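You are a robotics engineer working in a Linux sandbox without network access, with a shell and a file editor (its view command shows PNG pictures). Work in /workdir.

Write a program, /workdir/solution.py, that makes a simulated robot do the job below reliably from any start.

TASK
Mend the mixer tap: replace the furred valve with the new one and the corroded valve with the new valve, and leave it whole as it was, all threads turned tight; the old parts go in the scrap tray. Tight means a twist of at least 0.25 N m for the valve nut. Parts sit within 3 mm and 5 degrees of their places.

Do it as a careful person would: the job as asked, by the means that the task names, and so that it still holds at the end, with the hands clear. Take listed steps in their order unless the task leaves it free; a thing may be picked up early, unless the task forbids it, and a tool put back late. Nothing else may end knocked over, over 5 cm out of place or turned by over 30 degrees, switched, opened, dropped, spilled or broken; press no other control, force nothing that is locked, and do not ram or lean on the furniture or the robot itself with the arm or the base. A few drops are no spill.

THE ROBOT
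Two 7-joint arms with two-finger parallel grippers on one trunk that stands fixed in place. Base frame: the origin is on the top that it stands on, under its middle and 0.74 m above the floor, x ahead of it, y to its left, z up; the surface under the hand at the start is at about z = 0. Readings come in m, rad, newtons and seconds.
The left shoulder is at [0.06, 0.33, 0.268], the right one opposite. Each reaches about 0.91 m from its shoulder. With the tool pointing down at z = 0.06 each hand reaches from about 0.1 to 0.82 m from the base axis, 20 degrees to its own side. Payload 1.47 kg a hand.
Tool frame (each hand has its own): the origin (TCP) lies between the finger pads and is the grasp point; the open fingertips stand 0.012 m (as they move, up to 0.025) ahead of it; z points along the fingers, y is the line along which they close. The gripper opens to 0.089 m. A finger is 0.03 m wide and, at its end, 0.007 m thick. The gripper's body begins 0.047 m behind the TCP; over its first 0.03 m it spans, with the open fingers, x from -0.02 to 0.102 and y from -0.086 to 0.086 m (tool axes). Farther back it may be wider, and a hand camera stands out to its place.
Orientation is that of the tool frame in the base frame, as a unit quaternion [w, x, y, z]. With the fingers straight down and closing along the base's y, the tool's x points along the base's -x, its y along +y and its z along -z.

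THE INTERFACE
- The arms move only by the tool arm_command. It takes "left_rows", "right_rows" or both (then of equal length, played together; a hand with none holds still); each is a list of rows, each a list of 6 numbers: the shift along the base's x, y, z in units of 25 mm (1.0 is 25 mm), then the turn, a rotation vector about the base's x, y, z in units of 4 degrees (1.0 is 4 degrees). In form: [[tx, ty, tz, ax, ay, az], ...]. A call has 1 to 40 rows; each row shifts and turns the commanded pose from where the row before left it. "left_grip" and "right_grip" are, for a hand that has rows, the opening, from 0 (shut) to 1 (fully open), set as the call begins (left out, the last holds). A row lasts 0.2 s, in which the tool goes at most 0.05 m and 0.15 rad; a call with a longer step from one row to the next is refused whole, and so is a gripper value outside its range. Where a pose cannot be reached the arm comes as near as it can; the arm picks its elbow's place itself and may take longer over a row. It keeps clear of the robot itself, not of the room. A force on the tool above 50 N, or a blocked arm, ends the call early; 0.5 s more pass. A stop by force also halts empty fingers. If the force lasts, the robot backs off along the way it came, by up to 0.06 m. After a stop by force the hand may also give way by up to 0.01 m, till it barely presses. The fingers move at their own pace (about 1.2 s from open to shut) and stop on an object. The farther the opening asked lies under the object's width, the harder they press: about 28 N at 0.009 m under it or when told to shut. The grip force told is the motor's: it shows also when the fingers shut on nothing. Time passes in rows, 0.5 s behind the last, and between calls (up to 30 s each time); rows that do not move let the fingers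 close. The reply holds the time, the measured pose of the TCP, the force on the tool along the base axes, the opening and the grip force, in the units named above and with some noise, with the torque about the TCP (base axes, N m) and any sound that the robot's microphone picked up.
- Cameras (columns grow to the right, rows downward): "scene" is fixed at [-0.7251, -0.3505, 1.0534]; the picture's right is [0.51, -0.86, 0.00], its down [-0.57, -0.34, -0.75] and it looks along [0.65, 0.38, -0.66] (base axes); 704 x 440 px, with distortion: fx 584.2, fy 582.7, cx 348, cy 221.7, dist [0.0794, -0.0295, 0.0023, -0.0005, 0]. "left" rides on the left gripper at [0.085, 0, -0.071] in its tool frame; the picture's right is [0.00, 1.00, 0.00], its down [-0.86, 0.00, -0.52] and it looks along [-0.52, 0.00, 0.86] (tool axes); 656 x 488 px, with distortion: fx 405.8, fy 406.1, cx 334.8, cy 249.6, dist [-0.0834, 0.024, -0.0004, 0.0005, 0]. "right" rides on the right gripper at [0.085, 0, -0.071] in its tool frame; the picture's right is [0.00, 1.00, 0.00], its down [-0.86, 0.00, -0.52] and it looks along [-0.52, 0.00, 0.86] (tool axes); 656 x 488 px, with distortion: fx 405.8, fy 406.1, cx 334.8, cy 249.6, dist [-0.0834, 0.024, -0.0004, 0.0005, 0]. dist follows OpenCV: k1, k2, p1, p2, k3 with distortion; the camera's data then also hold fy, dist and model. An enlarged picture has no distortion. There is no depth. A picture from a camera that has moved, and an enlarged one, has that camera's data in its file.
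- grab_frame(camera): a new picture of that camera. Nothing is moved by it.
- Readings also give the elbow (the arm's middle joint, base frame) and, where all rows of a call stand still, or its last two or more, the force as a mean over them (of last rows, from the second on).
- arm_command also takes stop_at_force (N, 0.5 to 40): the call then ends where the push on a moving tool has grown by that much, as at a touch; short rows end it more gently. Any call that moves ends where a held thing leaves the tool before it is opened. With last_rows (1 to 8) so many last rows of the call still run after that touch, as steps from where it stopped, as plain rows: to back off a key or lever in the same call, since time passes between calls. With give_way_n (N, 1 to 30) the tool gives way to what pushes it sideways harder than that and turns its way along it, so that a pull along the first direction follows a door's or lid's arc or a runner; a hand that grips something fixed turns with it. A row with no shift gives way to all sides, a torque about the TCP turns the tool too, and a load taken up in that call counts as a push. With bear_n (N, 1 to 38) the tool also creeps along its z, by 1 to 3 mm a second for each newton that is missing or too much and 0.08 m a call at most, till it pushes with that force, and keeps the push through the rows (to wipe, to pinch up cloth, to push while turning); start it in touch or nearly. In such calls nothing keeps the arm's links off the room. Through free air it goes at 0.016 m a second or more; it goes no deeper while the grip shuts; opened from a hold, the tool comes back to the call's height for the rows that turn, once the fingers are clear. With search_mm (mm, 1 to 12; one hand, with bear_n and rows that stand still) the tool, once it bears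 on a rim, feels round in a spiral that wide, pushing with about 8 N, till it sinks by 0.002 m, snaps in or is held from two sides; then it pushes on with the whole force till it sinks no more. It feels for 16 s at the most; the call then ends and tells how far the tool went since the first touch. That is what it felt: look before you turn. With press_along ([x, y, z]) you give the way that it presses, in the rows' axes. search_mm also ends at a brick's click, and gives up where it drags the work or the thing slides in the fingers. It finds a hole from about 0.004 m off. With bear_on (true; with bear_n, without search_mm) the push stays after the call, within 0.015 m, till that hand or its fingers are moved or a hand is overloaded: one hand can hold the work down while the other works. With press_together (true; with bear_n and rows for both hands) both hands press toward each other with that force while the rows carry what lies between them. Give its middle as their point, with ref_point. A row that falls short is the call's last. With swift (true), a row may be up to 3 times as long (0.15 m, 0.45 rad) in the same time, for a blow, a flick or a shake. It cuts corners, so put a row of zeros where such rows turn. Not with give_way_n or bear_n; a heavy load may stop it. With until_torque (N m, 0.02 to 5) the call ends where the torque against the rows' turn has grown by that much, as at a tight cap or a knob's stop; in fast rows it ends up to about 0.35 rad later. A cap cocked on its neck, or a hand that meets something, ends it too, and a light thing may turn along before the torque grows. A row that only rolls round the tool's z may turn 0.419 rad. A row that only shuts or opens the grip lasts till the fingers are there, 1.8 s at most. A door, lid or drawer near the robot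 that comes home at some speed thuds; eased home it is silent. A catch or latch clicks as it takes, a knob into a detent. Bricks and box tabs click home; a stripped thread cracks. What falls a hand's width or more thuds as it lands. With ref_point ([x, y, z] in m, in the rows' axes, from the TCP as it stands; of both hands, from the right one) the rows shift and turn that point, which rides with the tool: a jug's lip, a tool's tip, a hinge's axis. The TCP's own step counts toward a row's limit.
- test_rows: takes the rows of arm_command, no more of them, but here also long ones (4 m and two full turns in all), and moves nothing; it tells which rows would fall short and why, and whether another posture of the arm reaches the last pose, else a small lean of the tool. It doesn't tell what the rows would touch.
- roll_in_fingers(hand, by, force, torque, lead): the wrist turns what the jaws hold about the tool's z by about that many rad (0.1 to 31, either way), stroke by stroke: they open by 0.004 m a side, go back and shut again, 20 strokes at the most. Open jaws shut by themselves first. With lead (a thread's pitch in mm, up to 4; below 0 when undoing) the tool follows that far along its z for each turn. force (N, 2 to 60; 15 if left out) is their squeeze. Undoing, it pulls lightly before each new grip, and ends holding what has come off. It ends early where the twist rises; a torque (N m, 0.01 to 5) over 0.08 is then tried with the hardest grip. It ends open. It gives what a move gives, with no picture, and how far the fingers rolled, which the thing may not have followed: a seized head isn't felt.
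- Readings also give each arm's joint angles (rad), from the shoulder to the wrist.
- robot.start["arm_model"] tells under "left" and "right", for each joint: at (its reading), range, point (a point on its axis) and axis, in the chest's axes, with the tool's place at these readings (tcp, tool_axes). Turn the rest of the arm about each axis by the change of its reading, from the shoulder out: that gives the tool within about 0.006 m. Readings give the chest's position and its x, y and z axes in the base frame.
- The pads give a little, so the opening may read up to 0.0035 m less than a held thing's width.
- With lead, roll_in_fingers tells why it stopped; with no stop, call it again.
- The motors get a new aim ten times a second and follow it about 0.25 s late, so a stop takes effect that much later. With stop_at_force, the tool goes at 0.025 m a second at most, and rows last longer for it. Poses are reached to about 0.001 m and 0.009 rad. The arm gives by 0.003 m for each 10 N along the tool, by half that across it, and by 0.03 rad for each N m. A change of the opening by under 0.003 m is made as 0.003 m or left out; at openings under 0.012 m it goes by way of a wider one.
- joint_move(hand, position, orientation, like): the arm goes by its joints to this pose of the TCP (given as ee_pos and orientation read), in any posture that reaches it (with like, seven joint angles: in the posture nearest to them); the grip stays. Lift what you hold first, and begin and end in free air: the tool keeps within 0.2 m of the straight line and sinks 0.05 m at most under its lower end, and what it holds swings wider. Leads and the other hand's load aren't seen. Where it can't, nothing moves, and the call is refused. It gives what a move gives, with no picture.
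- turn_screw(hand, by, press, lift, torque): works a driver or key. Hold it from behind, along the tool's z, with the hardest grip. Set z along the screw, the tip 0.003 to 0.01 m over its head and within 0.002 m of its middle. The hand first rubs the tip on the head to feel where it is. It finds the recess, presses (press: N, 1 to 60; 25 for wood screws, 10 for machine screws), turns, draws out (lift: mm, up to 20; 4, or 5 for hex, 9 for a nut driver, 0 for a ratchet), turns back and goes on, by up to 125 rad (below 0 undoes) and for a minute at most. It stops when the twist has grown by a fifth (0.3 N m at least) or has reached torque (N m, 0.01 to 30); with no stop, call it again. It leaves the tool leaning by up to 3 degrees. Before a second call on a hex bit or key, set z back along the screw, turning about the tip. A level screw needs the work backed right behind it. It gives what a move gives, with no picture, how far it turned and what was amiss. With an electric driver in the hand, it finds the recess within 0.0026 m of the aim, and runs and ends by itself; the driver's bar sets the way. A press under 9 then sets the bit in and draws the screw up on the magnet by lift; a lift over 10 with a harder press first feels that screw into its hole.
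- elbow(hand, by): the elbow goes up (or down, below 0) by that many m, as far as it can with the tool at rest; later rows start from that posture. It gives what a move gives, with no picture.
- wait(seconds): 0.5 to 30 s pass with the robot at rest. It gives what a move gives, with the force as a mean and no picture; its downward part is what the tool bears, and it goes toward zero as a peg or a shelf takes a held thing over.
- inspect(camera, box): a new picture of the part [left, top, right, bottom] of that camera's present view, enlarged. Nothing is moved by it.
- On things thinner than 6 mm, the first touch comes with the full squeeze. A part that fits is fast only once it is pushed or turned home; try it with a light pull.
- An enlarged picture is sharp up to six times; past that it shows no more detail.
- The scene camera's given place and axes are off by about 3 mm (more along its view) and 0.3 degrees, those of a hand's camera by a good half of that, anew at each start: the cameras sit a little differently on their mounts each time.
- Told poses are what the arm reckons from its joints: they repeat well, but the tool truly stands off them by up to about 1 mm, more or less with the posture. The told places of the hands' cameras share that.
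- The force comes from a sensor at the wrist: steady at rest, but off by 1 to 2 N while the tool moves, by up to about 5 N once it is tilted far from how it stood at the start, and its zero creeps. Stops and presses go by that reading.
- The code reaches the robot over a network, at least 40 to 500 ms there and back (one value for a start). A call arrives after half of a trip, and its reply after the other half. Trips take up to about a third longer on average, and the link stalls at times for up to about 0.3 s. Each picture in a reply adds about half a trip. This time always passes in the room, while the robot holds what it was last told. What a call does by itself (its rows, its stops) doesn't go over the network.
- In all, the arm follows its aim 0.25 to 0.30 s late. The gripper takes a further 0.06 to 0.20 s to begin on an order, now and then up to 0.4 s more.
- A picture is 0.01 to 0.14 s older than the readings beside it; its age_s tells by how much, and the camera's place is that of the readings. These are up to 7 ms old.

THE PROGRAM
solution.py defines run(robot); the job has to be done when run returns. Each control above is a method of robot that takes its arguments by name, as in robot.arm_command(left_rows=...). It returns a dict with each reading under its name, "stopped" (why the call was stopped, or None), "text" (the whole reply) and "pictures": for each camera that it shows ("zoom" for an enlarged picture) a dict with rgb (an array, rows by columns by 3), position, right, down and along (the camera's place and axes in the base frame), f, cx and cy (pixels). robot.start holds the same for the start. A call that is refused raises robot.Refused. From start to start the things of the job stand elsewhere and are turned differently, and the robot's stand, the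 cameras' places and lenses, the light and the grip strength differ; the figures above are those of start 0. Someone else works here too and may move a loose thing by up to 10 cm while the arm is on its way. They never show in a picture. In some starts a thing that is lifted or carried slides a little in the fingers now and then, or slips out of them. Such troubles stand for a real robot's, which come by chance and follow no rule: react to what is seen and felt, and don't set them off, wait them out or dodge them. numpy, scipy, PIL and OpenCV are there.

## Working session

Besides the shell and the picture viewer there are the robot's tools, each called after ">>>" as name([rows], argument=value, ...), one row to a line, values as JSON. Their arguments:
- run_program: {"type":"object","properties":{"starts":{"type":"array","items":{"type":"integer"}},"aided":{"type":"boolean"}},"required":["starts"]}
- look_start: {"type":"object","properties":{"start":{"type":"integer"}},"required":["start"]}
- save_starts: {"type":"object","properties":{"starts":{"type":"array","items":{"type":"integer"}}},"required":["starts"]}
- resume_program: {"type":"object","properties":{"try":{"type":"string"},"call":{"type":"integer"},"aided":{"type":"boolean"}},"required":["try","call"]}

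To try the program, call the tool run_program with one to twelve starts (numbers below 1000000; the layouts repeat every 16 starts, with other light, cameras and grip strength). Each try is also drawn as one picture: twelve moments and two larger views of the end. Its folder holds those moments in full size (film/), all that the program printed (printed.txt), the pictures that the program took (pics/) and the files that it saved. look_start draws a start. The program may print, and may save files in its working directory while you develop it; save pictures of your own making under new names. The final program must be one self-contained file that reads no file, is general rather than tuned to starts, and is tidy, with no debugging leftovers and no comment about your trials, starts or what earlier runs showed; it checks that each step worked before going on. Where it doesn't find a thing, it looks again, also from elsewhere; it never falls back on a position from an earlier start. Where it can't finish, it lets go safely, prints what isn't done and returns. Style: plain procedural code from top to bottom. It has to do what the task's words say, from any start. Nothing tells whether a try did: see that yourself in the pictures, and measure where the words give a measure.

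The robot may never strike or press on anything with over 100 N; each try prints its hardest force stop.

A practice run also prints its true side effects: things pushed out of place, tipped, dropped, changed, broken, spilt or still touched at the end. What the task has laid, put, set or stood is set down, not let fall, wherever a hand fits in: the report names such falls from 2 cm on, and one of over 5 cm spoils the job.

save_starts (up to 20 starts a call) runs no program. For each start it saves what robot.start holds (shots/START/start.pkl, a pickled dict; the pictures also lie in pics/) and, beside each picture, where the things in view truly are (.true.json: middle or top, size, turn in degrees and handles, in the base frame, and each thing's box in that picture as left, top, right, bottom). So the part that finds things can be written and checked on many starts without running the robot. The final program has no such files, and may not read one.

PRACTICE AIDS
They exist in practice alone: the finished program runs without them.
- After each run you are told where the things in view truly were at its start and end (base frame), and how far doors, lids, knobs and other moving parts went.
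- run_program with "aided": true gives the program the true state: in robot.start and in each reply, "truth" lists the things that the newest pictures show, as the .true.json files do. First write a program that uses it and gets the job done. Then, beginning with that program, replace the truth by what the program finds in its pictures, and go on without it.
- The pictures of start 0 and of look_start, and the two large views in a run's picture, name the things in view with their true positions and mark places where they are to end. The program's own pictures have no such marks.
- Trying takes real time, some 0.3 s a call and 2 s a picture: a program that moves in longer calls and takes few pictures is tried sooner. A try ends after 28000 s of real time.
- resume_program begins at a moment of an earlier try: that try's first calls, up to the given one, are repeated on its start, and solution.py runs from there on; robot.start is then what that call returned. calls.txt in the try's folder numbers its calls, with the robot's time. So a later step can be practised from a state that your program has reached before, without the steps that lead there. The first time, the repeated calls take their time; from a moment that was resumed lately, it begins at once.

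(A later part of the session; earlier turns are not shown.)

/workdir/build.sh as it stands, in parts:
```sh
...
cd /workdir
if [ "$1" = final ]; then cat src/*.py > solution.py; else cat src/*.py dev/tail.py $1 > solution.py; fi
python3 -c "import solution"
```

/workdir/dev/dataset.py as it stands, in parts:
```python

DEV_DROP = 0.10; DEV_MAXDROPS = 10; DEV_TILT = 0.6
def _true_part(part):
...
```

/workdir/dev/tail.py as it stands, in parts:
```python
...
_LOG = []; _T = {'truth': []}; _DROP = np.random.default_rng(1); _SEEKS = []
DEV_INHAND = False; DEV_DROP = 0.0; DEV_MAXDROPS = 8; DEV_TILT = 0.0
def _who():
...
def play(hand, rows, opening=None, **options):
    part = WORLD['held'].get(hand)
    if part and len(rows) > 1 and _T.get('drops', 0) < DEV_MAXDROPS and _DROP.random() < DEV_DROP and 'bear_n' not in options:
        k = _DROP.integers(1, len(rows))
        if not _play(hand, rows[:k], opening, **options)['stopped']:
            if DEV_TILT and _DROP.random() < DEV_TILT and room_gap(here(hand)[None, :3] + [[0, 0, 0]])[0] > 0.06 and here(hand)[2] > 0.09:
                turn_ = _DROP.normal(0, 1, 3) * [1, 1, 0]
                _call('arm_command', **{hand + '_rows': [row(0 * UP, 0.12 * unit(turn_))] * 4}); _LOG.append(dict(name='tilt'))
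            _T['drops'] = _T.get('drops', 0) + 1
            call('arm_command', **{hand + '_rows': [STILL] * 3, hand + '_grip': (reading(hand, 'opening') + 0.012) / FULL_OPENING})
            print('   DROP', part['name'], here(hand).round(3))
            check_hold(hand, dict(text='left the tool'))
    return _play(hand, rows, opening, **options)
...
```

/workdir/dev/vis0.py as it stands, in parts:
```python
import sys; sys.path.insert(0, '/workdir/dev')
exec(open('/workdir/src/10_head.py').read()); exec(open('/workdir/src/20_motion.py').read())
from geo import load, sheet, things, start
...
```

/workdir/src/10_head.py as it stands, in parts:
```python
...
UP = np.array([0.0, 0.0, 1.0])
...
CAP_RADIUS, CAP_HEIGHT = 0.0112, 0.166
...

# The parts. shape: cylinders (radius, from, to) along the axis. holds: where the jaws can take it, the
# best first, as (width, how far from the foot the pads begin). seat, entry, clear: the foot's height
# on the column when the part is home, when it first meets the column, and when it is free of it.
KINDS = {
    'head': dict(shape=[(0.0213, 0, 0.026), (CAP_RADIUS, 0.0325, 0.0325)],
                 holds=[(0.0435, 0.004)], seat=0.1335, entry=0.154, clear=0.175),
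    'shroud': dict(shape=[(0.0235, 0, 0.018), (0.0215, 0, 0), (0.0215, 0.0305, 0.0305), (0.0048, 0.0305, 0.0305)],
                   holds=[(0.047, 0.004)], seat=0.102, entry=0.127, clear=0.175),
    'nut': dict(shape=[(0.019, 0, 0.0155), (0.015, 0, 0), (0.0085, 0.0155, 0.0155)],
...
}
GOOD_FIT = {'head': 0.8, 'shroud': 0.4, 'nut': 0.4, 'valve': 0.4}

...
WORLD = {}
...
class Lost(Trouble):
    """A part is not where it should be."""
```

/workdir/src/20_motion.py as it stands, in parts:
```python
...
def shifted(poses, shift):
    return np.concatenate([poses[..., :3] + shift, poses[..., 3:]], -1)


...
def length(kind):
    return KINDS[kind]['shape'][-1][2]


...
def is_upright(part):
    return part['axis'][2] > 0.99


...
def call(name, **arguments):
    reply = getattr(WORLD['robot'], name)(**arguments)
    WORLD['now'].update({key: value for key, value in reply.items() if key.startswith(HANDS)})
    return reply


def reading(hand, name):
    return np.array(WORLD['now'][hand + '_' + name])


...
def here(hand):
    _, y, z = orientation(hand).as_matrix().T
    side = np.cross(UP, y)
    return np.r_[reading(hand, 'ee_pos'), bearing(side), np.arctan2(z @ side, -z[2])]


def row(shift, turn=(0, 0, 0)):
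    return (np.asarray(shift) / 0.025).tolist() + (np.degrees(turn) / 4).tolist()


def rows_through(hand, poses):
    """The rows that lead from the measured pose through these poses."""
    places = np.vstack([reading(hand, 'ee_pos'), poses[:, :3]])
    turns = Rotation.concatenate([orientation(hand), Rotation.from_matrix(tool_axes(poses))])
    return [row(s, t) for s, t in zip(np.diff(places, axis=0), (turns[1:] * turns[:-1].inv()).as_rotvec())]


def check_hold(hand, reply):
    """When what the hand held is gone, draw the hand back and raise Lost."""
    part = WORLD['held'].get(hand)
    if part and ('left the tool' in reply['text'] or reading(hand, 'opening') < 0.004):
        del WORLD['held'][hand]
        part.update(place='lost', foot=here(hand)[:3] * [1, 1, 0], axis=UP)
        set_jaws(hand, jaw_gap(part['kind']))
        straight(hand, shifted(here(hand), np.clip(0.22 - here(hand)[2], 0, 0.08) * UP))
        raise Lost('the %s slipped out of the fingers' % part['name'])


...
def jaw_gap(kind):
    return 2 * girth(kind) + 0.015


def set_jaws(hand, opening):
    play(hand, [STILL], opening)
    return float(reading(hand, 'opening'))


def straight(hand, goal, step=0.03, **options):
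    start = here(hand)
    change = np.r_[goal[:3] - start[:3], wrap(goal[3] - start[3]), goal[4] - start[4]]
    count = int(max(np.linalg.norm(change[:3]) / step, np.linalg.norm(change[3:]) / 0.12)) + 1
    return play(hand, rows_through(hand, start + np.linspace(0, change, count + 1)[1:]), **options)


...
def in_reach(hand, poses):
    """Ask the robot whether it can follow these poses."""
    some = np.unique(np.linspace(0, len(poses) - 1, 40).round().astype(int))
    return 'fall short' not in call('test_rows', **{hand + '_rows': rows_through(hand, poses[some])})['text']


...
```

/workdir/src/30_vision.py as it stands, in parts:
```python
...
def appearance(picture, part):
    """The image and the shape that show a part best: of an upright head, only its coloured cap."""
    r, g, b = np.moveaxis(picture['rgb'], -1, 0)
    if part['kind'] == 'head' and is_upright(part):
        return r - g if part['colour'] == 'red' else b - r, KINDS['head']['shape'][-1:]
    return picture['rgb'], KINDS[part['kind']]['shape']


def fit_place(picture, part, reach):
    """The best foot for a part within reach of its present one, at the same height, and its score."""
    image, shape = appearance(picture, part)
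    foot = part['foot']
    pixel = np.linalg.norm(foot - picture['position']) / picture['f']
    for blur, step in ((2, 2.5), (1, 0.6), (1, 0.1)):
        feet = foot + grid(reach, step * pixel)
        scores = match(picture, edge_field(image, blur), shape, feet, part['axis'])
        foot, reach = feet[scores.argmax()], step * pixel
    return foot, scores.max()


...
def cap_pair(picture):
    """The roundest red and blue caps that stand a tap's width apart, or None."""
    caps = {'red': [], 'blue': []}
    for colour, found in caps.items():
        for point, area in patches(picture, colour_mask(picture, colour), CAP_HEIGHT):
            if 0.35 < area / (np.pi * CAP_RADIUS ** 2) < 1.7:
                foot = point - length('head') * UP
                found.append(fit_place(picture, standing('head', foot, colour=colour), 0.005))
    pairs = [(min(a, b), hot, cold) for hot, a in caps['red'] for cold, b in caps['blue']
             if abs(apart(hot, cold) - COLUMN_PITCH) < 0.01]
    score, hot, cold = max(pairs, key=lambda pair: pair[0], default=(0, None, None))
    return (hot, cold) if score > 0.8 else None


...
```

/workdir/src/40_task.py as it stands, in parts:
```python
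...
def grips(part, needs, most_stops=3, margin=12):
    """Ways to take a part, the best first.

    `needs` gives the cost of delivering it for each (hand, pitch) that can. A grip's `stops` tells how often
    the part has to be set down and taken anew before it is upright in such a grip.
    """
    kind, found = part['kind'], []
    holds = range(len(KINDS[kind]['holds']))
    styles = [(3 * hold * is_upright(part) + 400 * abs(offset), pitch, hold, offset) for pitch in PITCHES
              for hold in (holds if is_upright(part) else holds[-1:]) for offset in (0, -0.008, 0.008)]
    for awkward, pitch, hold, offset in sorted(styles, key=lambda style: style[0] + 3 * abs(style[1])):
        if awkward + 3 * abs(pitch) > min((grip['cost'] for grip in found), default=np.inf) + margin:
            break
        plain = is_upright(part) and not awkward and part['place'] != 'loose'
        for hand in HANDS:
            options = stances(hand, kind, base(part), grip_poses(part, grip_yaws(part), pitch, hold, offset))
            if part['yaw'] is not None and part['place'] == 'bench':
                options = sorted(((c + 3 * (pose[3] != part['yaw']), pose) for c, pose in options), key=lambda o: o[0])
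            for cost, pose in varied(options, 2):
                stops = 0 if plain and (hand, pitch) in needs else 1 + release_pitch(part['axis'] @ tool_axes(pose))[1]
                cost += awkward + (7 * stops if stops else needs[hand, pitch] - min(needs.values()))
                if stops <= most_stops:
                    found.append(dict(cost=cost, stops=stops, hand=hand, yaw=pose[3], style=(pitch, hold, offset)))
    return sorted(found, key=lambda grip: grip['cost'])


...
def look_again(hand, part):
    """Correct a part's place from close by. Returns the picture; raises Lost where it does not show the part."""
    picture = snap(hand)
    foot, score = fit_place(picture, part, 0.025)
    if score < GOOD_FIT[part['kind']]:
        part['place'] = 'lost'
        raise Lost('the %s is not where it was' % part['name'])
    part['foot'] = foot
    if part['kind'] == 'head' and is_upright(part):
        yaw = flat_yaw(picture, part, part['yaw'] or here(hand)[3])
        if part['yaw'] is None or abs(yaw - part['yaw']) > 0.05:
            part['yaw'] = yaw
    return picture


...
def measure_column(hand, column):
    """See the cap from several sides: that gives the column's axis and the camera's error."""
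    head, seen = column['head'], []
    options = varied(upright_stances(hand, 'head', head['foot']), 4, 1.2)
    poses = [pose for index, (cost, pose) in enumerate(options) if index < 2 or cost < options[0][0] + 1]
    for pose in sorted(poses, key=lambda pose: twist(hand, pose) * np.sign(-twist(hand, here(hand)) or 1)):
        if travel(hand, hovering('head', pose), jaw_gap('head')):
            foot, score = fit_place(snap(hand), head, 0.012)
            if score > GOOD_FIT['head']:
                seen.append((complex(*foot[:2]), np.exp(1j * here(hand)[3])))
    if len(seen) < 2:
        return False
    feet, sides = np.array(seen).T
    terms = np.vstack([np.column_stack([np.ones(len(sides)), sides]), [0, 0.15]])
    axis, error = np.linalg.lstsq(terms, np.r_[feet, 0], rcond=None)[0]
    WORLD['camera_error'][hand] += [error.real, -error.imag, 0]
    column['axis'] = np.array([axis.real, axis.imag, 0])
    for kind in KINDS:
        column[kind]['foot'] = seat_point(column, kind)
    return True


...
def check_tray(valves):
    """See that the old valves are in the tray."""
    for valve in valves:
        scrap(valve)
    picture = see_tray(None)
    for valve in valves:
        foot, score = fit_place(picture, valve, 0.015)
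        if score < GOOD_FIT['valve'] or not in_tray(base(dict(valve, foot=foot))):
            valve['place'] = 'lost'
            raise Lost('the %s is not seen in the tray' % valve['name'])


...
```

```bash
cd /workdir && python - <<'E'
def sub(path, old, new):
    s=open(path).read(); assert s.count(old)==1,(path,old[:60],s.count(old)); open(path,'w').write(s.replace(old,new))
H='src/10_head.py'; M='src/20_motion.py'; V='src/30_vision.py'; T='src/40_task.py'
sub(H,'''# The parts. shape: cylinders (radius, from, to) along the axis. holds: where the jaws can take it, the
# best first, as (width, how far from the foot the pads begin). seat, entry, clear: the foot's height
# on the column when the part is home, when it first meets the column, and when it is free of it.
''','''# The parts. shape: cylinders (radius, from, to) along the axis. top: the rims that show best when it is
# upright. holds: where the jaws can take it, the best first, as (width, how far from the foot the pads
# begin). seat, entry, clear: the foot's height on the column when the part is home, when it first meets
# the column, and when it is free of it.
''')
sub(H,'''(CAP_RADIUS, 0.0325, 0.0325)],
''','''(CAP_RADIUS, 0.0325, 0.0325)], top=[CAP_RADIUS],
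''')
sub(H,'''[(0.0235, 0, 0.018), (0.0215, 0, 0), (0.0215, 0.0305, 0.0305), (0.0048, 0.0305, 0.0305)],''','''[(0.0235, 0, 0), (0.022, 0, 0.0305), (0.0048, 0.0305, 0.0305)], top=[0.022, 0.0048],''')
sub(H,'''GOOD_FIT = {'head': 0.8, 'shroud': 0.4, 'nut': 0.4, 'valve': 0.4}''','''GOOD_FIT = 0.4''')
sub(V,'''    """The image and the shape that show a part best: of an upright head, only its coloured cap."""
    r, g, b = np.moveaxis(picture['rgb'], -1, 0)
    if part['kind'] == 'head' and is_upright(part):
        return r - g if part['colour'] == 'red' else b - r, KINDS['head']['shape'][-1:]
    return picture['rgb'], KINDS[part['kind']]['shape']
''','''    """The image and the shape that show a part best, and a weight: a bare rim is fitted more easily."""
    kind, (r, g, b) = part['kind'], np.moveaxis(picture['rgb'], -1, 0)
    if 'top' not in KINDS[kind] or not is_upright(part):
        return picture['rgb'], KINDS[kind]['shape'], 1.0
    rims = [(radius, length(kind), length(kind)) for radius in KINDS[kind]['top']]
    if kind == 'head':
        return r - g if part['colour'] == 'red' else b - r, rims, 0.5
    return picture['rgb'], rims, 0.65
''')
sub(V,"    image, shape = appearance(picture, part)","    image, shape, weight = appearance(picture, part)")
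sub(V,"    return foot, scores.max()","    return foot, weight * scores.max()")
sub(V,"return (hot, cold) if score > 0.8 else None","return (hot, cold) if score > GOOD_FIT else None")
s=open(T).read()
s=s.replace("GOOD_FIT[part['kind']]","GOOD_FIT").replace("GOOD_FIT['head']","GOOD_FIT").replace("GOOD_FIT['valve']","GOOD_FIT")
open(T,'w').write(s)
sub(M,'''    return [row(s, t) for s, t in zip(np.diff(places, axis=0), (turns[1:] * turns[:-1].inv()).as_rotvec())]


def check_hold(hand, reply):
    """When what the hand held is gone, draw the hand back and raise Lost."""
    part = WORLD['held'].get(hand)
    if part and ('left the tool' in reply['text'] or reading(hand, 'opening') < 0.004):
        del WORLD['held'][hand]
        part.update(place='lost', foot=here(hand)[:3] * [1, 1, 0], axis=UP)
        set_jaws(hand, jaw_gap(part['kind']))
        straight(hand, shifted(here(hand), np.clip(0.22 - here(hand)[2], 0, 0.08) * UP))
        raise Lost('the %s slipped out of the fingers' % part['name'])
''','''    rows = []
    for shift, turn in zip(np.diff(places, axis=0), (turns[1:] * turns[:-1].inv()).as_rotvec()):
        count = int(max(np.linalg.norm(shift) / 0.048, np.linalg.norm(turn) / 0.145)) + 1
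        rows += [row(shift / count, turn / count)] * count
    return rows


def check_hold(reply):
    """When what a hand held is gone, draw that hand back and raise Lost."""
    for hand, part in list(WORLD['held'].items()):
        if 'left the tool' in reply['text'] or reading(hand, 'opening') < 0.004:
            del WORLD['held'][hand]
            part.update(place='lost', foot=here(hand)[:3] * [1, 1, 0], axis=UP)
            set_jaws(hand, jaw_gap(part['kind']))
            straight(hand, shifted(here(hand), np.clip(0.22 - here(hand)[2], 0, 0.08) * UP))
            raise Lost('the %s slipped out of the fingers' % part['name'])
''')
s=open(M).read(); s=s.replace("check_hold(hand, reply)","check_hold(reply)"); open(M,'w').write(s)
sub(M,'''    some = np.unique(np.linspace(0, len(poses) - 1, 40).round().astype(int))
    return 'fall short' not in call('test_rows', **{hand + '_rows': rows_through(hand, poses[some])})['text']
''','''    some = np.unique(np.linspace(0, len(poses) - 1, 40).round().astype(int))
    return 'fall short' not in call('test_rows', **{hand + '_rows': rows_through(hand, poses[some], False)})['text']
''')
sub(M,'''def rows_through(hand, poses):
    """The rows that lead from the measured pose through these poses."""''','''def rows_through(hand, poses, short=True):
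    """The rows that lead from the measured pose through these poses: one for each, or as many as it takes."""''')
sub(M,"count = int(max(np.linalg.norm(shift) / 0.048, np.linalg.norm(turn) / 0.145)) + 1","count = 1 + short * int(max(np.linalg.norm(shift) / 0.048, np.linalg.norm(turn) / 0.145))")
sub(T,'''    holds = range(len(KINDS[kind]['holds']))
    styles = [(3 * hold * is_upright(part) + 400 * abs(offset), pitch, hold, offset) for pitch in PITCHES
              for hold in (holds if is_upright(part) else holds[-1:]) for offset in (0, -0.008, 0.008)]
''','''    holds = np.roll(range(len(KINDS[kind]['holds'])), not is_upright(part))
    styles = [(3 * rank + 400 * abs(offset), pitch, hold, offset)
              for pitch in PITCHES for rank, hold in enumerate(holds) for offset in (0, -0.008, 0.008)]
''')
sub('dev/tail.py',"check_hold(hand, dict(text='left the tool'))","check_hold(dict(text='left the tool'))")
sub('dev/tail.py',"_T.get('drops', 0) < DEV_MAXDROPS and","_T.get('drops', 0) < DEV_MAXDROPS and part.get('drops', 0) < DEV_EACH and")
sub('dev/tail.py',"            _T['drops'] = _T.get('drops', 0) + 1\n","            _T['drops'] = _T.get('drops', 0) + 1; part['drops'] = part.get('drops', 0) + 1\n")
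sub('dev/tail.py',"DEV_TILT = 0.0","DEV_TILT = 0.0; DEV_EACH = 9")
sub('dev/dataset.py',"DEV_DROP = 0.10; DEV_MAXDROPS = 10; DEV_TILT = 0.6","DEV_DROP = 0.22; DEV_MAXDROPS = 12; DEV_TILT = 0.8; DEV_EACH = 1")
E
grep -n "as_set\|part.update" src/40_task.py | head -20; ./build.sh dev/dataset.py
```

```text
121:    part.update(place='hand', grasp=(middle(part) - here(hand)[:3]) @ axes * [1, 0, 1],
135:    part.update(place='lost', ruled_out=part.get('ruled_out', []) + [middle(part)])
194:def as_set(part, pose, place, height):
207:    part.update(as_set(part, here(hand), place, height))
251:                onward = grips(as_set(part, pose, 'bench', 0.0), needs, most_stops, margin=0)
330:        return part.update(place='loose', foot=column + rest * UP, axis=UP, yaw=WORLD['tap_yaw'] if kind == 'head' else None)
351:                part.update(foot=spot - axis * length(kind) / 2, axis=axis, yaw=None)
352:                return part.update(place='tray' if in_tray(base(part)) else 'bench')
```

>>> run_program(starts=[53,23,25,28,29,20,40,30], aided=true)

```text
start 53: the program ran to its end; ended at 1617 s after 852 calls; force stops 0; side effects: none; picture: runs/027_start53/film.png
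truly, at the start (base frame, m): new valve middle [0.14, -0.198, 0.033], turned 170.0 degrees; tap shroud middle [0.41, -0.095, 0.117], turned 0.0 degrees; new valve middle [0.492, -0.224, 0.033], turned 19.0 degrees; tap shroud middle [0.59, -0.095, 0.117], turned 0.0 degrees; hot tap head middle [0.41, -0.095, 0.15], turned 0.0 degrees; cold tap head middle [0.59, -0.095, 0.15], turned 0.0 degrees; tap scrap top [0.843, -0.049, 0.004], turned -12.0 degrees; valve block middle [0.22, -0.095, 0.008], turned 0.0 degrees
truly, at the end (base frame, m): tap shroud middle [0.41, -0.095, 0.117], turned 157.0 degrees; tap shroud middle [0.591, -0.095, 0.117], turned -49.0 degrees; hot tap head middle [0.41, -0.095, 0.15], turned 1.0 degrees; cold tap head middle [0.59, -0.095, 0.15], turned 179.0 degrees; furred valve middle [0.816, -0.042, 0.037], turned 29.0 degrees; corroded valve middle [0.875, -0.053, 0.037], turned 88.0 degrees; tap scrap top [0.843, -0.049, 0.004], turned -12.0 degrees; mixer tap leaflet middle [0.733, 0.217, 0.133], turned 17.0 degrees

start 23: the program ran to its end; ended at 178 s after 129 calls; force stops 0; side effects: none; picture: runs/027_start23/film.png
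truly, at the start (base frame, m): new valve middle [0.024, 0.218, 0.033], turned -25.0 degrees; tap shroud middle [0.205, -0.01, 0.117], turned -90.0 degrees; new valve middle [0.098, -0.077, 0.033], turned 91.0 degrees; tap shroud middle [0.205, -0.19, 0.117], turned -90.0 degrees; hot tap head middle [0.205, -0.01, 0.15], turned -90.0 degrees; cold tap head middle [0.205, -0.19, 0.15], turned -90.0 degrees; mixer tap leaflet middle [0.452, -0.417, 0.133], turned -80.0 degrees
truly, at the end (base frame, m):

start 25: the program ran to its end; ended at 675 s after 370 calls; force stops 0; side effects: none; picture: runs/027_start25/film.png
truly, at the start (base frame, m): new valve middle [0.093, 0.231, 0.033], turned -122.0 degrees; tap shroud middle [0.255, 0.14, 0.117], turned -90.0 degrees; new valve middle [0.123, 0.119, 0.033], turned 74.0 degrees; tap shroud middle [0.255, -0.04, 0.117], turned -90.0 degrees; hot tap head middle [0.255, 0.14, 0.15], turned -90.0 degrees; cold tap head middle [0.255, -0.04, 0.15], turned -90.0 degrees; tap scrap top [0.132, -0.177, 0.004], turned -81.0 degrees; mixer tap leaflet middle [0.563, -0.177, 0.133], turned -105.0 degrees; valve block middle [0.255, 0.33, 0.008], turned -90.0 degrees
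truly, at the end (base frame, m):

start 28: the program ran to its end; ended at 1263 s after 743 calls; force stops 2, the hardest at 75 N; side effects: none; picture: runs/027_start28/film.png
truly, at the start (base frame, m): new valve middle [0.117, 0.006, 0.033], turned -113.0 degrees; tap shroud middle [0.255, 0.09, 0.117], turned -90.0 degrees; new valve middle [0.13, 0.19, 0.033], turned -138.0 degrees; tap shroud middle [0.255, -0.09, 0.117], turned -90.0 degrees; hot tap head middle [0.255, 0.09, 0.15], turned -90.0 degrees; cold tap head middle [0.255, -0.09, 0.15], turned -90.0 degrees; tap scrap top [0.223, -0.298, 0.004], turned -99.0 degrees; mixer tap leaflet middle [0.549, -0.311, 0.133], turned -93.0 degrees
truly, at the end (base frame, m): new valve middle [0.117, 0.006, 0.033], turned -113.0 degrees; tap shroud middle [0.256, 0.089, 0.117], turned -92.0 degrees; tap shroud middle [0.36, -0.26, 0.015], turned -157.0 degrees; hot tap head middle [0.255, 0.09, 0.15], turned -89.0 degrees; valve nut middle [0.255, -0.09, 0.114], turned 122.0 degrees; cold tap head middle [0.4, 0.081, 0.016], turned -41.0 degrees; furred valve middle [0.216, -0.296, 0.037], turned -120.0 degrees; corroded valve middle [0.255, -0.09, 0.121], turned -84.0 degrees; tap scrap top [0.223, -0.298, 0.004], turned -99.0 degrees; valve block middle [0.255, 0.28, 0.008], turned -90.0 degrees; scrap tray middle [0.223, -0.298, 0.014], turned -99.0 degrees; mixer tap leaflet middle [0.549, -0.311, 0.133], turned -93.0 degrees

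start 29: the program ran to its end; ended at 302 s after 186 calls; force stops 0; side effects: tap worn hot on the floor; tap worn hot was dropped, not set down; picture: runs/027_start29/film.png
truly, at the start (base frame, m): new valve middle [0.287, 0.278, 0.033], turned -124.0 degrees; tap shroud middle [0.255, 0.04, 0.117], turned -90.0 degrees; new valve middle [0.34, 0.135, 0.033], turned -66.0 degrees; tap shroud middle [0.255, -0.14, 0.117], turned -90.0 degrees; hot tap head middle [0.255, 0.04, 0.15], turned -90.0 degrees; cold tap head middle [0.255, -0.14, 0.15], turned -90.0 degrees; tap scrap top [0.219, -0.345, 0.004], turned -116.0 degrees; valve block middle [0.247, 0.272, 0.008], turned -96.0 degrees
truly, at the end (base frame, m): new valve middle [0.287, 0.278, 0.033], turned -124.0 degrees; tap shroud middle [0.45, 0.16, 0.015], turned -120.0 degrees; new valve middle [0.34, 0.135, 0.033], turned -66.0 degrees; tap shroud middle [0.255, -0.14, 0.117], turned -90.0 degrees; valve nut middle [0.53, 0.06, 0.008], turned 173.0 degrees; cold tap head middle [0.255, -0.14, 0.15], turned -90.0 degrees; furred valve middle [-0.098, -0.48, -0.728], turned 136.0 degrees; tap scrap top [0.219, -0.345, 0.004], turned -116.0 degrees; mixer tap leaflet middle [0.622, -0.288, 0.133], turned -78.0 degrees

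start 20: the program ran to its end; ended at 1540 s after 846 calls; force stops 0; side effects: none; picture: runs/027_start20/film.png
truly, at the start (base frame, m): new valve middle [0.372, 0.209, 0.033], turned 41.0 degrees; tap shroud middle [0.255, 0.14, 0.117], turned -90.0 degrees; new valve middle [0.15, 0.153, 0.033], turned -176.0 degrees; tap shroud middle [0.255, -0.04, 0.117], turned -90.0 degrees; hot tap head middle [0.255, 0.14, 0.15], turned -90.0 degrees; cold tap head middle [0.255, -0.04, 0.15], turned -90.0 degrees; tap scrap top [0.228, -0.24, 0.004], turned -121.0 degrees; mixer tap leaflet middle [0.565, -0.228, 0.133], turned -93.0 degrees; valve block middle [0.255, 0.33, 0.008], turned -90.0 degrees; scrap tray middle [0.228, -0.24, 0.014], turned -121.0 degrees
truly, at the end (base frame, m): tap shroud middle [0.256, 0.14, 0.117], turned 164.0 degrees; tap shroud middle [0.254, -0.041, 0.117], turned -90.0 degrees; hot tap head middle [0.255, 0.14, 0.15], turned -91.0 degrees; cold tap head middle [0.255, -0.04, 0.15], turned -90.0 degrees; furred valve middle [0.231, -0.24, 0.037], turned -176.0 degrees; corroded valve middle [0.212, -0.268, 0.037], turned 26.0 degrees; tap scrap top [0.228, -0.24, 0.004], turned -121.0 degrees; mixer tap leaflet middle [0.565, -0.228, 0.133], turned -93.0 degrees

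start 40: the program ran to its end; ended at 1721 s after 935 calls; force stops 0; side effects: none; picture: runs/027_start40/film.png
truly, at the start (base frame, m): new valve middle [0.394, 0.155, 0.033], turned 125.0 degrees; tap shroud middle [0.255, -0.01, 0.117], turned -90.0 degrees; new valve middle [0.362, 0.041, 0.033], turned 29.0 degrees; tap shroud middle [0.255, -0.19, 0.117], turned -90.0 degrees; hot tap head middle [0.255, -0.01, 0.15], turned -90.0 degrees; cold tap head middle [0.255, -0.19, 0.15], turned -90.0 degrees; tap scrap top [0.285, -0.394, 0.004], turned -82.0 degrees; mixer tap leaflet middle [0.534, -0.325, 0.133], turned -103.0 degrees; scrap tray middle [0.285, -0.394, 0.014], turned -82.0 degrees; valve block middle [0.255, 0.18, 0.008], turned -90.0 degrees
truly, at the end (base frame, m): tap shroud middle [0.254, -0.01, 0.117], turned -93.0 degrees; tap shroud middle [0.256, -0.191, 0.117], turned -49.0 degrees; hot tap head middle [0.255, -0.01, 0.15], turned -135.0 degrees; cold tap head middle [0.255, -0.19, 0.15], turned -90.0 degrees; furred valve middle [0.287, -0.393, 0.037], turned 48.0 degrees; corroded valve middle [0.264, -0.366, 0.037], turned 91.0 degrees; mixer tap leaflet middle [0.534, -0.325, 0.133], turned -103.0 degrees

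start 30: the program ran to its end; ended at 417 s after 251 calls; force stops 0; side effects: none; picture: runs/027_start30/film.png
truly, at the start (base frame, m): new valve middle [0.276, 0.345, 0.033], turned 49.0 degrees; tap shroud middle [0.255, 0.19, 0.117], turned -90.0 degrees; new valve middle [0.345, 0.36, 0.033], turned 4.0 degrees; tap shroud middle [0.255, 0.01, 0.117], turned -90.0 degrees; hot tap head middle [0.255, 0.19, 0.15], turned -90.0 degrees; cold tap head middle [0.255, 0.01, 0.15], turned -90.0 degrees; tap scrap top [0.279, -0.183, 0.004], turned -85.0 degrees; valve block middle [0.359, 0.433, 0.008], turned -78.0 degrees; mixer tap leaflet middle [0.569, -0.153, 0.133], turned -81.0 degrees; scrap tray middle [0.279, -0.183, 0.014], turned -85.0 degrees
truly, at the end (base frame, m): new valve middle [0.322, 0.11, 0.012], turned -11.0 degrees; tap shroud middle [0.512, 0.151, 0.015], turned -120.0 degrees; new valve middle [0.345, 0.36, 0.033], turned 4.0 degrees; tap shroud middle [0.255, 0.01, 0.117], turned -90.0 degrees; valve nut middle [0.15, 0.09, 0.008], turned -74.0 degrees; hot tap head middle [0.4, 0.192, 0.016], turned -65.0 degrees; cold tap head middle [0.255, 0.01, 0.15], turned -90.0 degrees; furred valve middle [0.277, -0.184, 0.037], turned -149.0 degrees; tap scrap top [0.279, -0.183, 0.004], turned -85.0 degrees; mixer tap leaflet middle [0.569, -0.153, 0.133], turned -81.0 degrees; scrap tray middle [0.279, -0.183, 0.014], turned -85.0 degrees
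```

```bash
cd /workdir && cat > dev/ev.sh <<'E'
#!/bin/sh
for d in /workdir/runs/$1*; do echo "== $(basename $d)"; grep -v "^  [0-9]\|FIT\|free\|^ *$\|SEEK\|INHAND" $d/printed.txt | sed -e "s/'size.*'yaw/ yaw/; s/'foot_top_z[^}]*}//; s/{'name': //; s/'centre': //; s/slipped out of the fingers/slip/" | cut -c1-150 | tr '\n' '|' | sed 's/|   DROP/\n DROP/g; s/|   / > /g'; echo; done
E
chmod +x dev/ev.sh; dev/ev.sh 027 | cut -c1-420
```

```text
== 027_start20
   DROP hot head [ 0.256  0.14   0.163  0.786 -0.002]|the hot head slip > ONCOLUMN 'hot tap head', [0.255, 0.14, 0.15],  yaw': -90.0, 'tilt': 0, 
 DROP hot shroud [0.341 0.27  0.159 1.631 0.376]|the hot shroud slip > TRUE 'tap shroud', [0.361, 0.234, 0.015],  yaw': 29.0, 'tilt': 180,  fit 0.77 [0.3595 0.2344 0.0155] [-0.06 -0.03 -1.  ]
 DROP hot nut [ 0.38  -0.09   0.034 -2.883 -0.   ]|the hot nut slip > TRUE 'valve nut', [0.381, -0.089, 0.008],  yaw': -42.0, 'tilt': 0,  fit 1.13 [ 0.381  -0.09    0.0092] [ 0.   -0.01  1.  ]
 DROP hot valve [ 0.256  0.14   0.174 -0.52   0.001]|the hot valve slip > ONCOLUMN 'furred valve', [0.255, 0.14, 0.121],  yaw': -85.0, 'tilt': 0, 
 DROP cold shroud [ 0.47   0.14   0.28   0.261 -0.008]|the cold shroud slip > TRUE 'tap shroud', [0.461, 0.158, 0.015],  yaw': 14.0, 'tilt': 0,  fit 0.97 [0.4606 0.1574 0.0151] [0.   0.06 1.  ]
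 DROP cold valve [ 0.254 -0.041  0.164 -1.044  0.002]|the cold valve slip > ONCOLUMN 'corroded valve', [0.255, -0.04, 0.121],  yaw': -93.0, 'tilt': 0, 
 DROP cold nut [ 0.389 -0.04   0.051 -1.827 -0.003]|the cold nut slip > TRUE 'valve nut', [0.388, -0.04, 0.008],  yaw': 146.0, 'tilt': 0,  fit 1.3 [ 0.3871 -0.0399  0.0073] [ 0.05 -0.08  1.  ]|the cold nut was not between the fingers > TRUE 'valve nut', [0.377, -0.102, 0.008],  yaw': 146.0, 'tilt': 0,  fit 1.33 [ 0.3766 -0.1024  0.0081] [ 0.01 -0.01  1.  ]|cpu 97|
== 027_start23
   DROP hot head [0.35  0.04  0.184 0.722 0.323]|the hot head slip > TRUE 'hot tap head', [0.351, 0.114, 0.019],  yaw': 169.0, 'tilt': 153,  fit 0.69 [0.3477 0.1219 0.0214] [-0.15 -0.01 -0.99]
 DROP hot shroud [ 0.204 -0.01   0.137  1.562  0.003]|the hot shroud slip > ONCOLUMN 'tap shroud', [0.205, -0.01, 0.117],  yaw': -90.0, 'tilt': 0, |the hot shroud slip > ONCOLUMN 'tap shroud', [0.205, -0.01, 0.117],  yaw': -90.0, 'tilt': 0, |the hot shroud was not between the fingers > ONCOLUMN 'tap shroud', [0.205, -0.01, 0.117],  yaw': -90.0, 'tilt': 0, |the hot shroud was not between the fingers > ONCOLUMN 'tap sh
== 027_start25
   DROP hot head [ 0.255  0.142  0.172  0.781 -0.002]|the hot head slip > ONCOLUMN 'hot tap head', [0.255, 0.14, 0.151],  yaw': -90.0, 'tilt': 0, 
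 DROP hot shroud [ 0.51   0.138  0.22   0.755 -0.175]|the hot shroud slip > TRUE 'tap shroud', [0.51, 0.139, 0.207],  yaw': -135.0, 'tilt': 0,  fit 0.16 [0.5988 0.124  0.1537] [-0.4  -0.24  0.88]|the hot shroud is not where it was > TRUE 'tap shroud', [0.51, 0.139, 0.207],  yaw': -135.0, 'tilt': 0,  fit 0.32 [0.5617 0.1076 0.1618] [ 0.63 -0.13  0.77]|the hot shroud is not where it was > TRUE 'tap shroud', [0.51, 0.13
== 027_start28
   DROP hot shroud [ 0.36   0.261  0.059  1.305 -0.009]|the hot shroud slip > TRUE 'tap shroud', [0.36, 0.259, 0.015],  yaw': -106.0, 'tilt': 0,  fit 1.01 [0.361  0.2592 0.0162] [ 0.02 -0.01  1.  ]
 DROP hot valve [ 0.256  0.09   0.148 -1.839 -0.004]|the hot valve slip > ONCOLUMN 'furred valve', [0.255, 0.09, 0.121],  yaw': -90.0, 'tilt': 0, 
 DROP new valve [ 0.131  0.191  0.076  1.045 -0.002]|the new valve slip > TRUE 'new valve', [0.121, 0.148, 0.012],  yaw': 167.0, 'tilt': 90,  fit 0.6 [0.1221 0.1478 0.0127] [-0.22 -0.97 -0.01]|the new valve slip > TRUE 'new valve', [0.681, 0.141, 0.012],  yaw': -84.0, 'tilt': 90,  fit 0.77 [0.6796 0.1408 0.0136] [0.99 0.1  0.03]
 DROP hot nut [ 0.255  0.089  0.189 -2.659 -0.002]|the hot nut slip > ONCOLUMN 'valve nut', [0.255, 0.09, 0.116],  yaw': -26.0, 'tilt': 0, 
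 DROP hot head [0.4   0.14  0.063 0.786 0.007]|the hot head slip > TRUE 'hot tap head', [0.409, 0.149, 0.016],  yaw': -68.0, 'tilt': 0,  fit 0.75 [0.4097 0.1504 0.0159] [-0.   -0.11  0.99]
 DROP cold head [ 0.253 -0.09   0.172 -1.569  0.001]|the cold head slip > ONCOLUMN 'cold tap head', [0.255, -0.09, 0.151],  yaw': -87.0, 'tilt': 0, |the cold shroud slip > ONCOLUMN 'tap shroud', [0.255, -0.09, 0.117],  yaw': -96.0, 'tilt': 0, 
 DROP cold shroud [ 0.253 -0.09   0.153 -1.574 -0.004]|the cold shroud slip > ONCOLUMN 'tap shroud', [0.255, -0.09, 0.117],  yaw': -97.0, 'tilt': 0, 
 DROP cold nut [ 0.255 -0.088  0.138  1.368  0.006]|the cold nut slip > ONCOLUMN 'valve nut', [0.255, -0.09, 0.114],  yaw': 122.0, 'tilt': 0, |not finished: the right arm was stopped on its way|cpu 176|
== 027_start29
   DROP hot head [ 0.255  0.041  0.197  0.781 -0.004]|the hot head slip > ONCOLUMN 'hot tap head', [0.255, 0.04, 0.151],  yaw': -92.0, 'tilt': 0, 
 DROP hot shroud [ 0.256  0.041  0.137  1.565 -0.001]|the hot shroud slip > ONCOLUMN 'tap shroud', [0.255, 0.04, 0.117],  yaw': -90.0, 'tilt': 0, 
 DROP hot valve [ 0.215 -0.346  0.219 -0.532  0.   ]|the hot valve slip|not finished: the left arm was stopped on its way|cpu 26|
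== 027_start30
   DROP hot head [ 0.254  0.189  0.163  0.786 -0.004]|the hot head slip > ONCOLUMN 'hot tap head', [0.255, 0.19, 0.15],  yaw': -90.0, 'tilt': 0, |the hot head slip > ONCOLUMN 'hot tap head', [0.255, 0.19, 0.151],  yaw': -96.0, 'tilt': 0, 
 DROP hot nut [0.15  0.089 0.033 2.885 0.002]|the hot nut slip > TRUE 'valve nut', [0.15, 0.09, 0.008],  yaw': -74.0, 'tilt': 0,  fit 1.2 [0.1498 0.0887 0.0086] [ 0.   -0.01  1.  ]
 DROP new valve [0.254 0.189 0.149 1.045 0.   ]|the new valve slip > ONCOLUMN 'new valve', [0.255, 0.19, 0.121],  yaw': 75.0, 'tilt': 0, |the new valve slip > TRUE 'new valve', [0.322, 0.11, 0.012],  yaw': -11.0, 'tilt': 90,  fit 0.45 [0.3209 0.1118 0.0109] [-0.23 -0.94 -0.24]|not finished: the new valve cannot be reached|cpu 40|
== 027_start40
   DROP hot head [ 0.253 -0.009  0.196  0.784 -0.002]|the hot head slip > ONCOLUMN 'hot tap head', [0.255, -0.01, 0.151],  yaw': -101.0, 'tilt': 0, 
 DROP hot shroud [ 0.254 -0.01   0.139  1.571  0.001]|the hot shroud slip > ONCOLUMN 'tap shroud', [0.254, -0.01, 0.117],  yaw': -90.0, 'tilt': 0, |the hot nut slip > TRUE 'valve nut', [0.462, 0.1, 0.008],  yaw': 175.0, 'tilt': 0,  fit 1.26 [0.461  0.1006 0.0093] [ 0.01 -0.    1.  ]
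 DROP hot valve [ 0.254 -0.009  0.184  1.069  0.083]|the hot valve slip > TRUE 'furred valve', [0.047, 0.07, 0.012],  yaw': -123.0, 'tilt': 90,  fit 0.69 [0.0465 0.0702 0.0131] [-0.84  0.54  0.01]
 DROP new valve [ 0.254 -0.01   0.151  1.043  0.002]|the new valve slip > ONCOLUMN 'new valve', [0.255, -0.01, 0.121],  yaw': 71.0, 'tilt': 0, |the hot head was not between the fingers > TRUE 'hot tap head', [0.423, -0.026, 0.016],  yaw': -118.0, 'tilt': 0,  fit 0.74 [ 0.4206 -0.023   0.017 ] [ 0.05 -0.14  0.99]|the hot head slip > TRUE 'hot tap head', [0.432, -0.026, 0.016],  yaw': -118.0, 'tilt': 0,  fit 0.72 [ 0.4
 DROP cold head [ 0.255 -0.19   0.163 -0.789  0.002]|the cold head slip > ONCOLUMN 'cold tap head', [0.255, -0.19, 0.15],  yaw': -90.0, 'tilt': 0, |the cold shroud slip > ONCOLUMN 'tap shroud', [0.255, -0.189, 0.117],  yaw': -92.0, 'tilt': 0, 
 DROP cold shroud [ 0.256 -0.19   0.203 -1.576  0.004]|the cold shroud slip > TRUE 'tap shroud', [0.246, -0.193, 0.136],  yaw': -81.0, 'tilt': 31,  fit 0.92 [ 0.2472 -0.1932  0.1369] [-0.51 -0.14  0.85]
 DROP cold nut [ 0.255 -0.19   0.205  1.284  0.003]|the cold nut slip > ONCOLUMN 'valve nut', [0.255, -0.19, 0.116],  yaw': -20.0, 'tilt': 0, 
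 DROP cold valve [ 0.254 -0.187  0.15  -1.308  0.263]|the cold valve slip > ONCOLUMN 'corroded valve', [0.255, -0.19, 0.121],  yaw': -88.0, 'tilt': 0, |cpu 106|
== 027_start53
   DROP hot head [ 0.412 -0.096  0.185  0.004  0.002]|the hot head slip > ONCOLUMN 'hot tap head', [0.41, -0.095, 0.151],  yaw': 6.0, 'tilt': 0, 
 DROP hot shroud [ 0.41  -0.096  0.184 -0.263  0.006]|the hot shroud slip > ONCOLUMN 'tap shroud', [0.41, -0.095, 0.141],  yaw': -15.0, 'tilt': 17, 
 DROP hot nut [0.24  0.012 0.036 1.049 0.005]|the hot nut slip > TRUE 'valve nut', [0.239, 0.011, 0.008],  yaw': -54.0, 'tilt': 0,  fit 1.25 [0.2396 0.0107 0.0094] [0.01 0.02 1.  ]
 DROP hot valve [ 0.407 -0.1    0.156  0.78   0.485]|the hot valve slip > ONCOLUMN 'furred valve', [0.41, -0.095, 0.121],  yaw': -1.0, 'tilt': 0, 
 DROP new valve [ 0.123 -0.098  0.14  -0.983  0.335]|the new valve slip > TRUE 'new valve', [0.049, -0.062, 0.012],  yaw': -112.0, 'tilt': 90,  fit 0.68 [ 0.0496 -0.0621  0.0147] [-0.93  0.37 -0.04]
 DROP cold head [ 0.591 -0.096  0.22   0.719 -0.319]|the cold head slip > TRUE 'cold tap head', [0.3, 0.224, 0.022],  yaw': -112.0, 'tilt': 90,  fit 0.49 [0.3016 0.2236 0.022 ] [-0.93  0.37  0.01]
 DROP cold shroud [ 0.591 -0.096  0.184 -0.004 -0.004]|the cold shroud slip > TRUE 'tap shroud', [0.596, -0.088, 0.136],  yaw': -1.0, 'tilt': 31,  fit 0.95 [ 0.5975 -0.0889  0.1364] [0.35 0.39 0.85]
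 DROP cold nut [ 0.591 -0.096  0.204  2.907  0.001]|the cold nut slip > ONCOLUMN 'valve nut', [0.59, -0.095, 0.116],  yaw': 71.0, 'tilt': 0, 
 DROP cold valve [ 0.591 -0.105  0.149  1.574  0.697]|the cold valve slip > ONCOLUMN 'corroded valve', [0.59, -0.095, 0.121],  yaw': -2.0, 'tilt': 0, |cpu 124|
```

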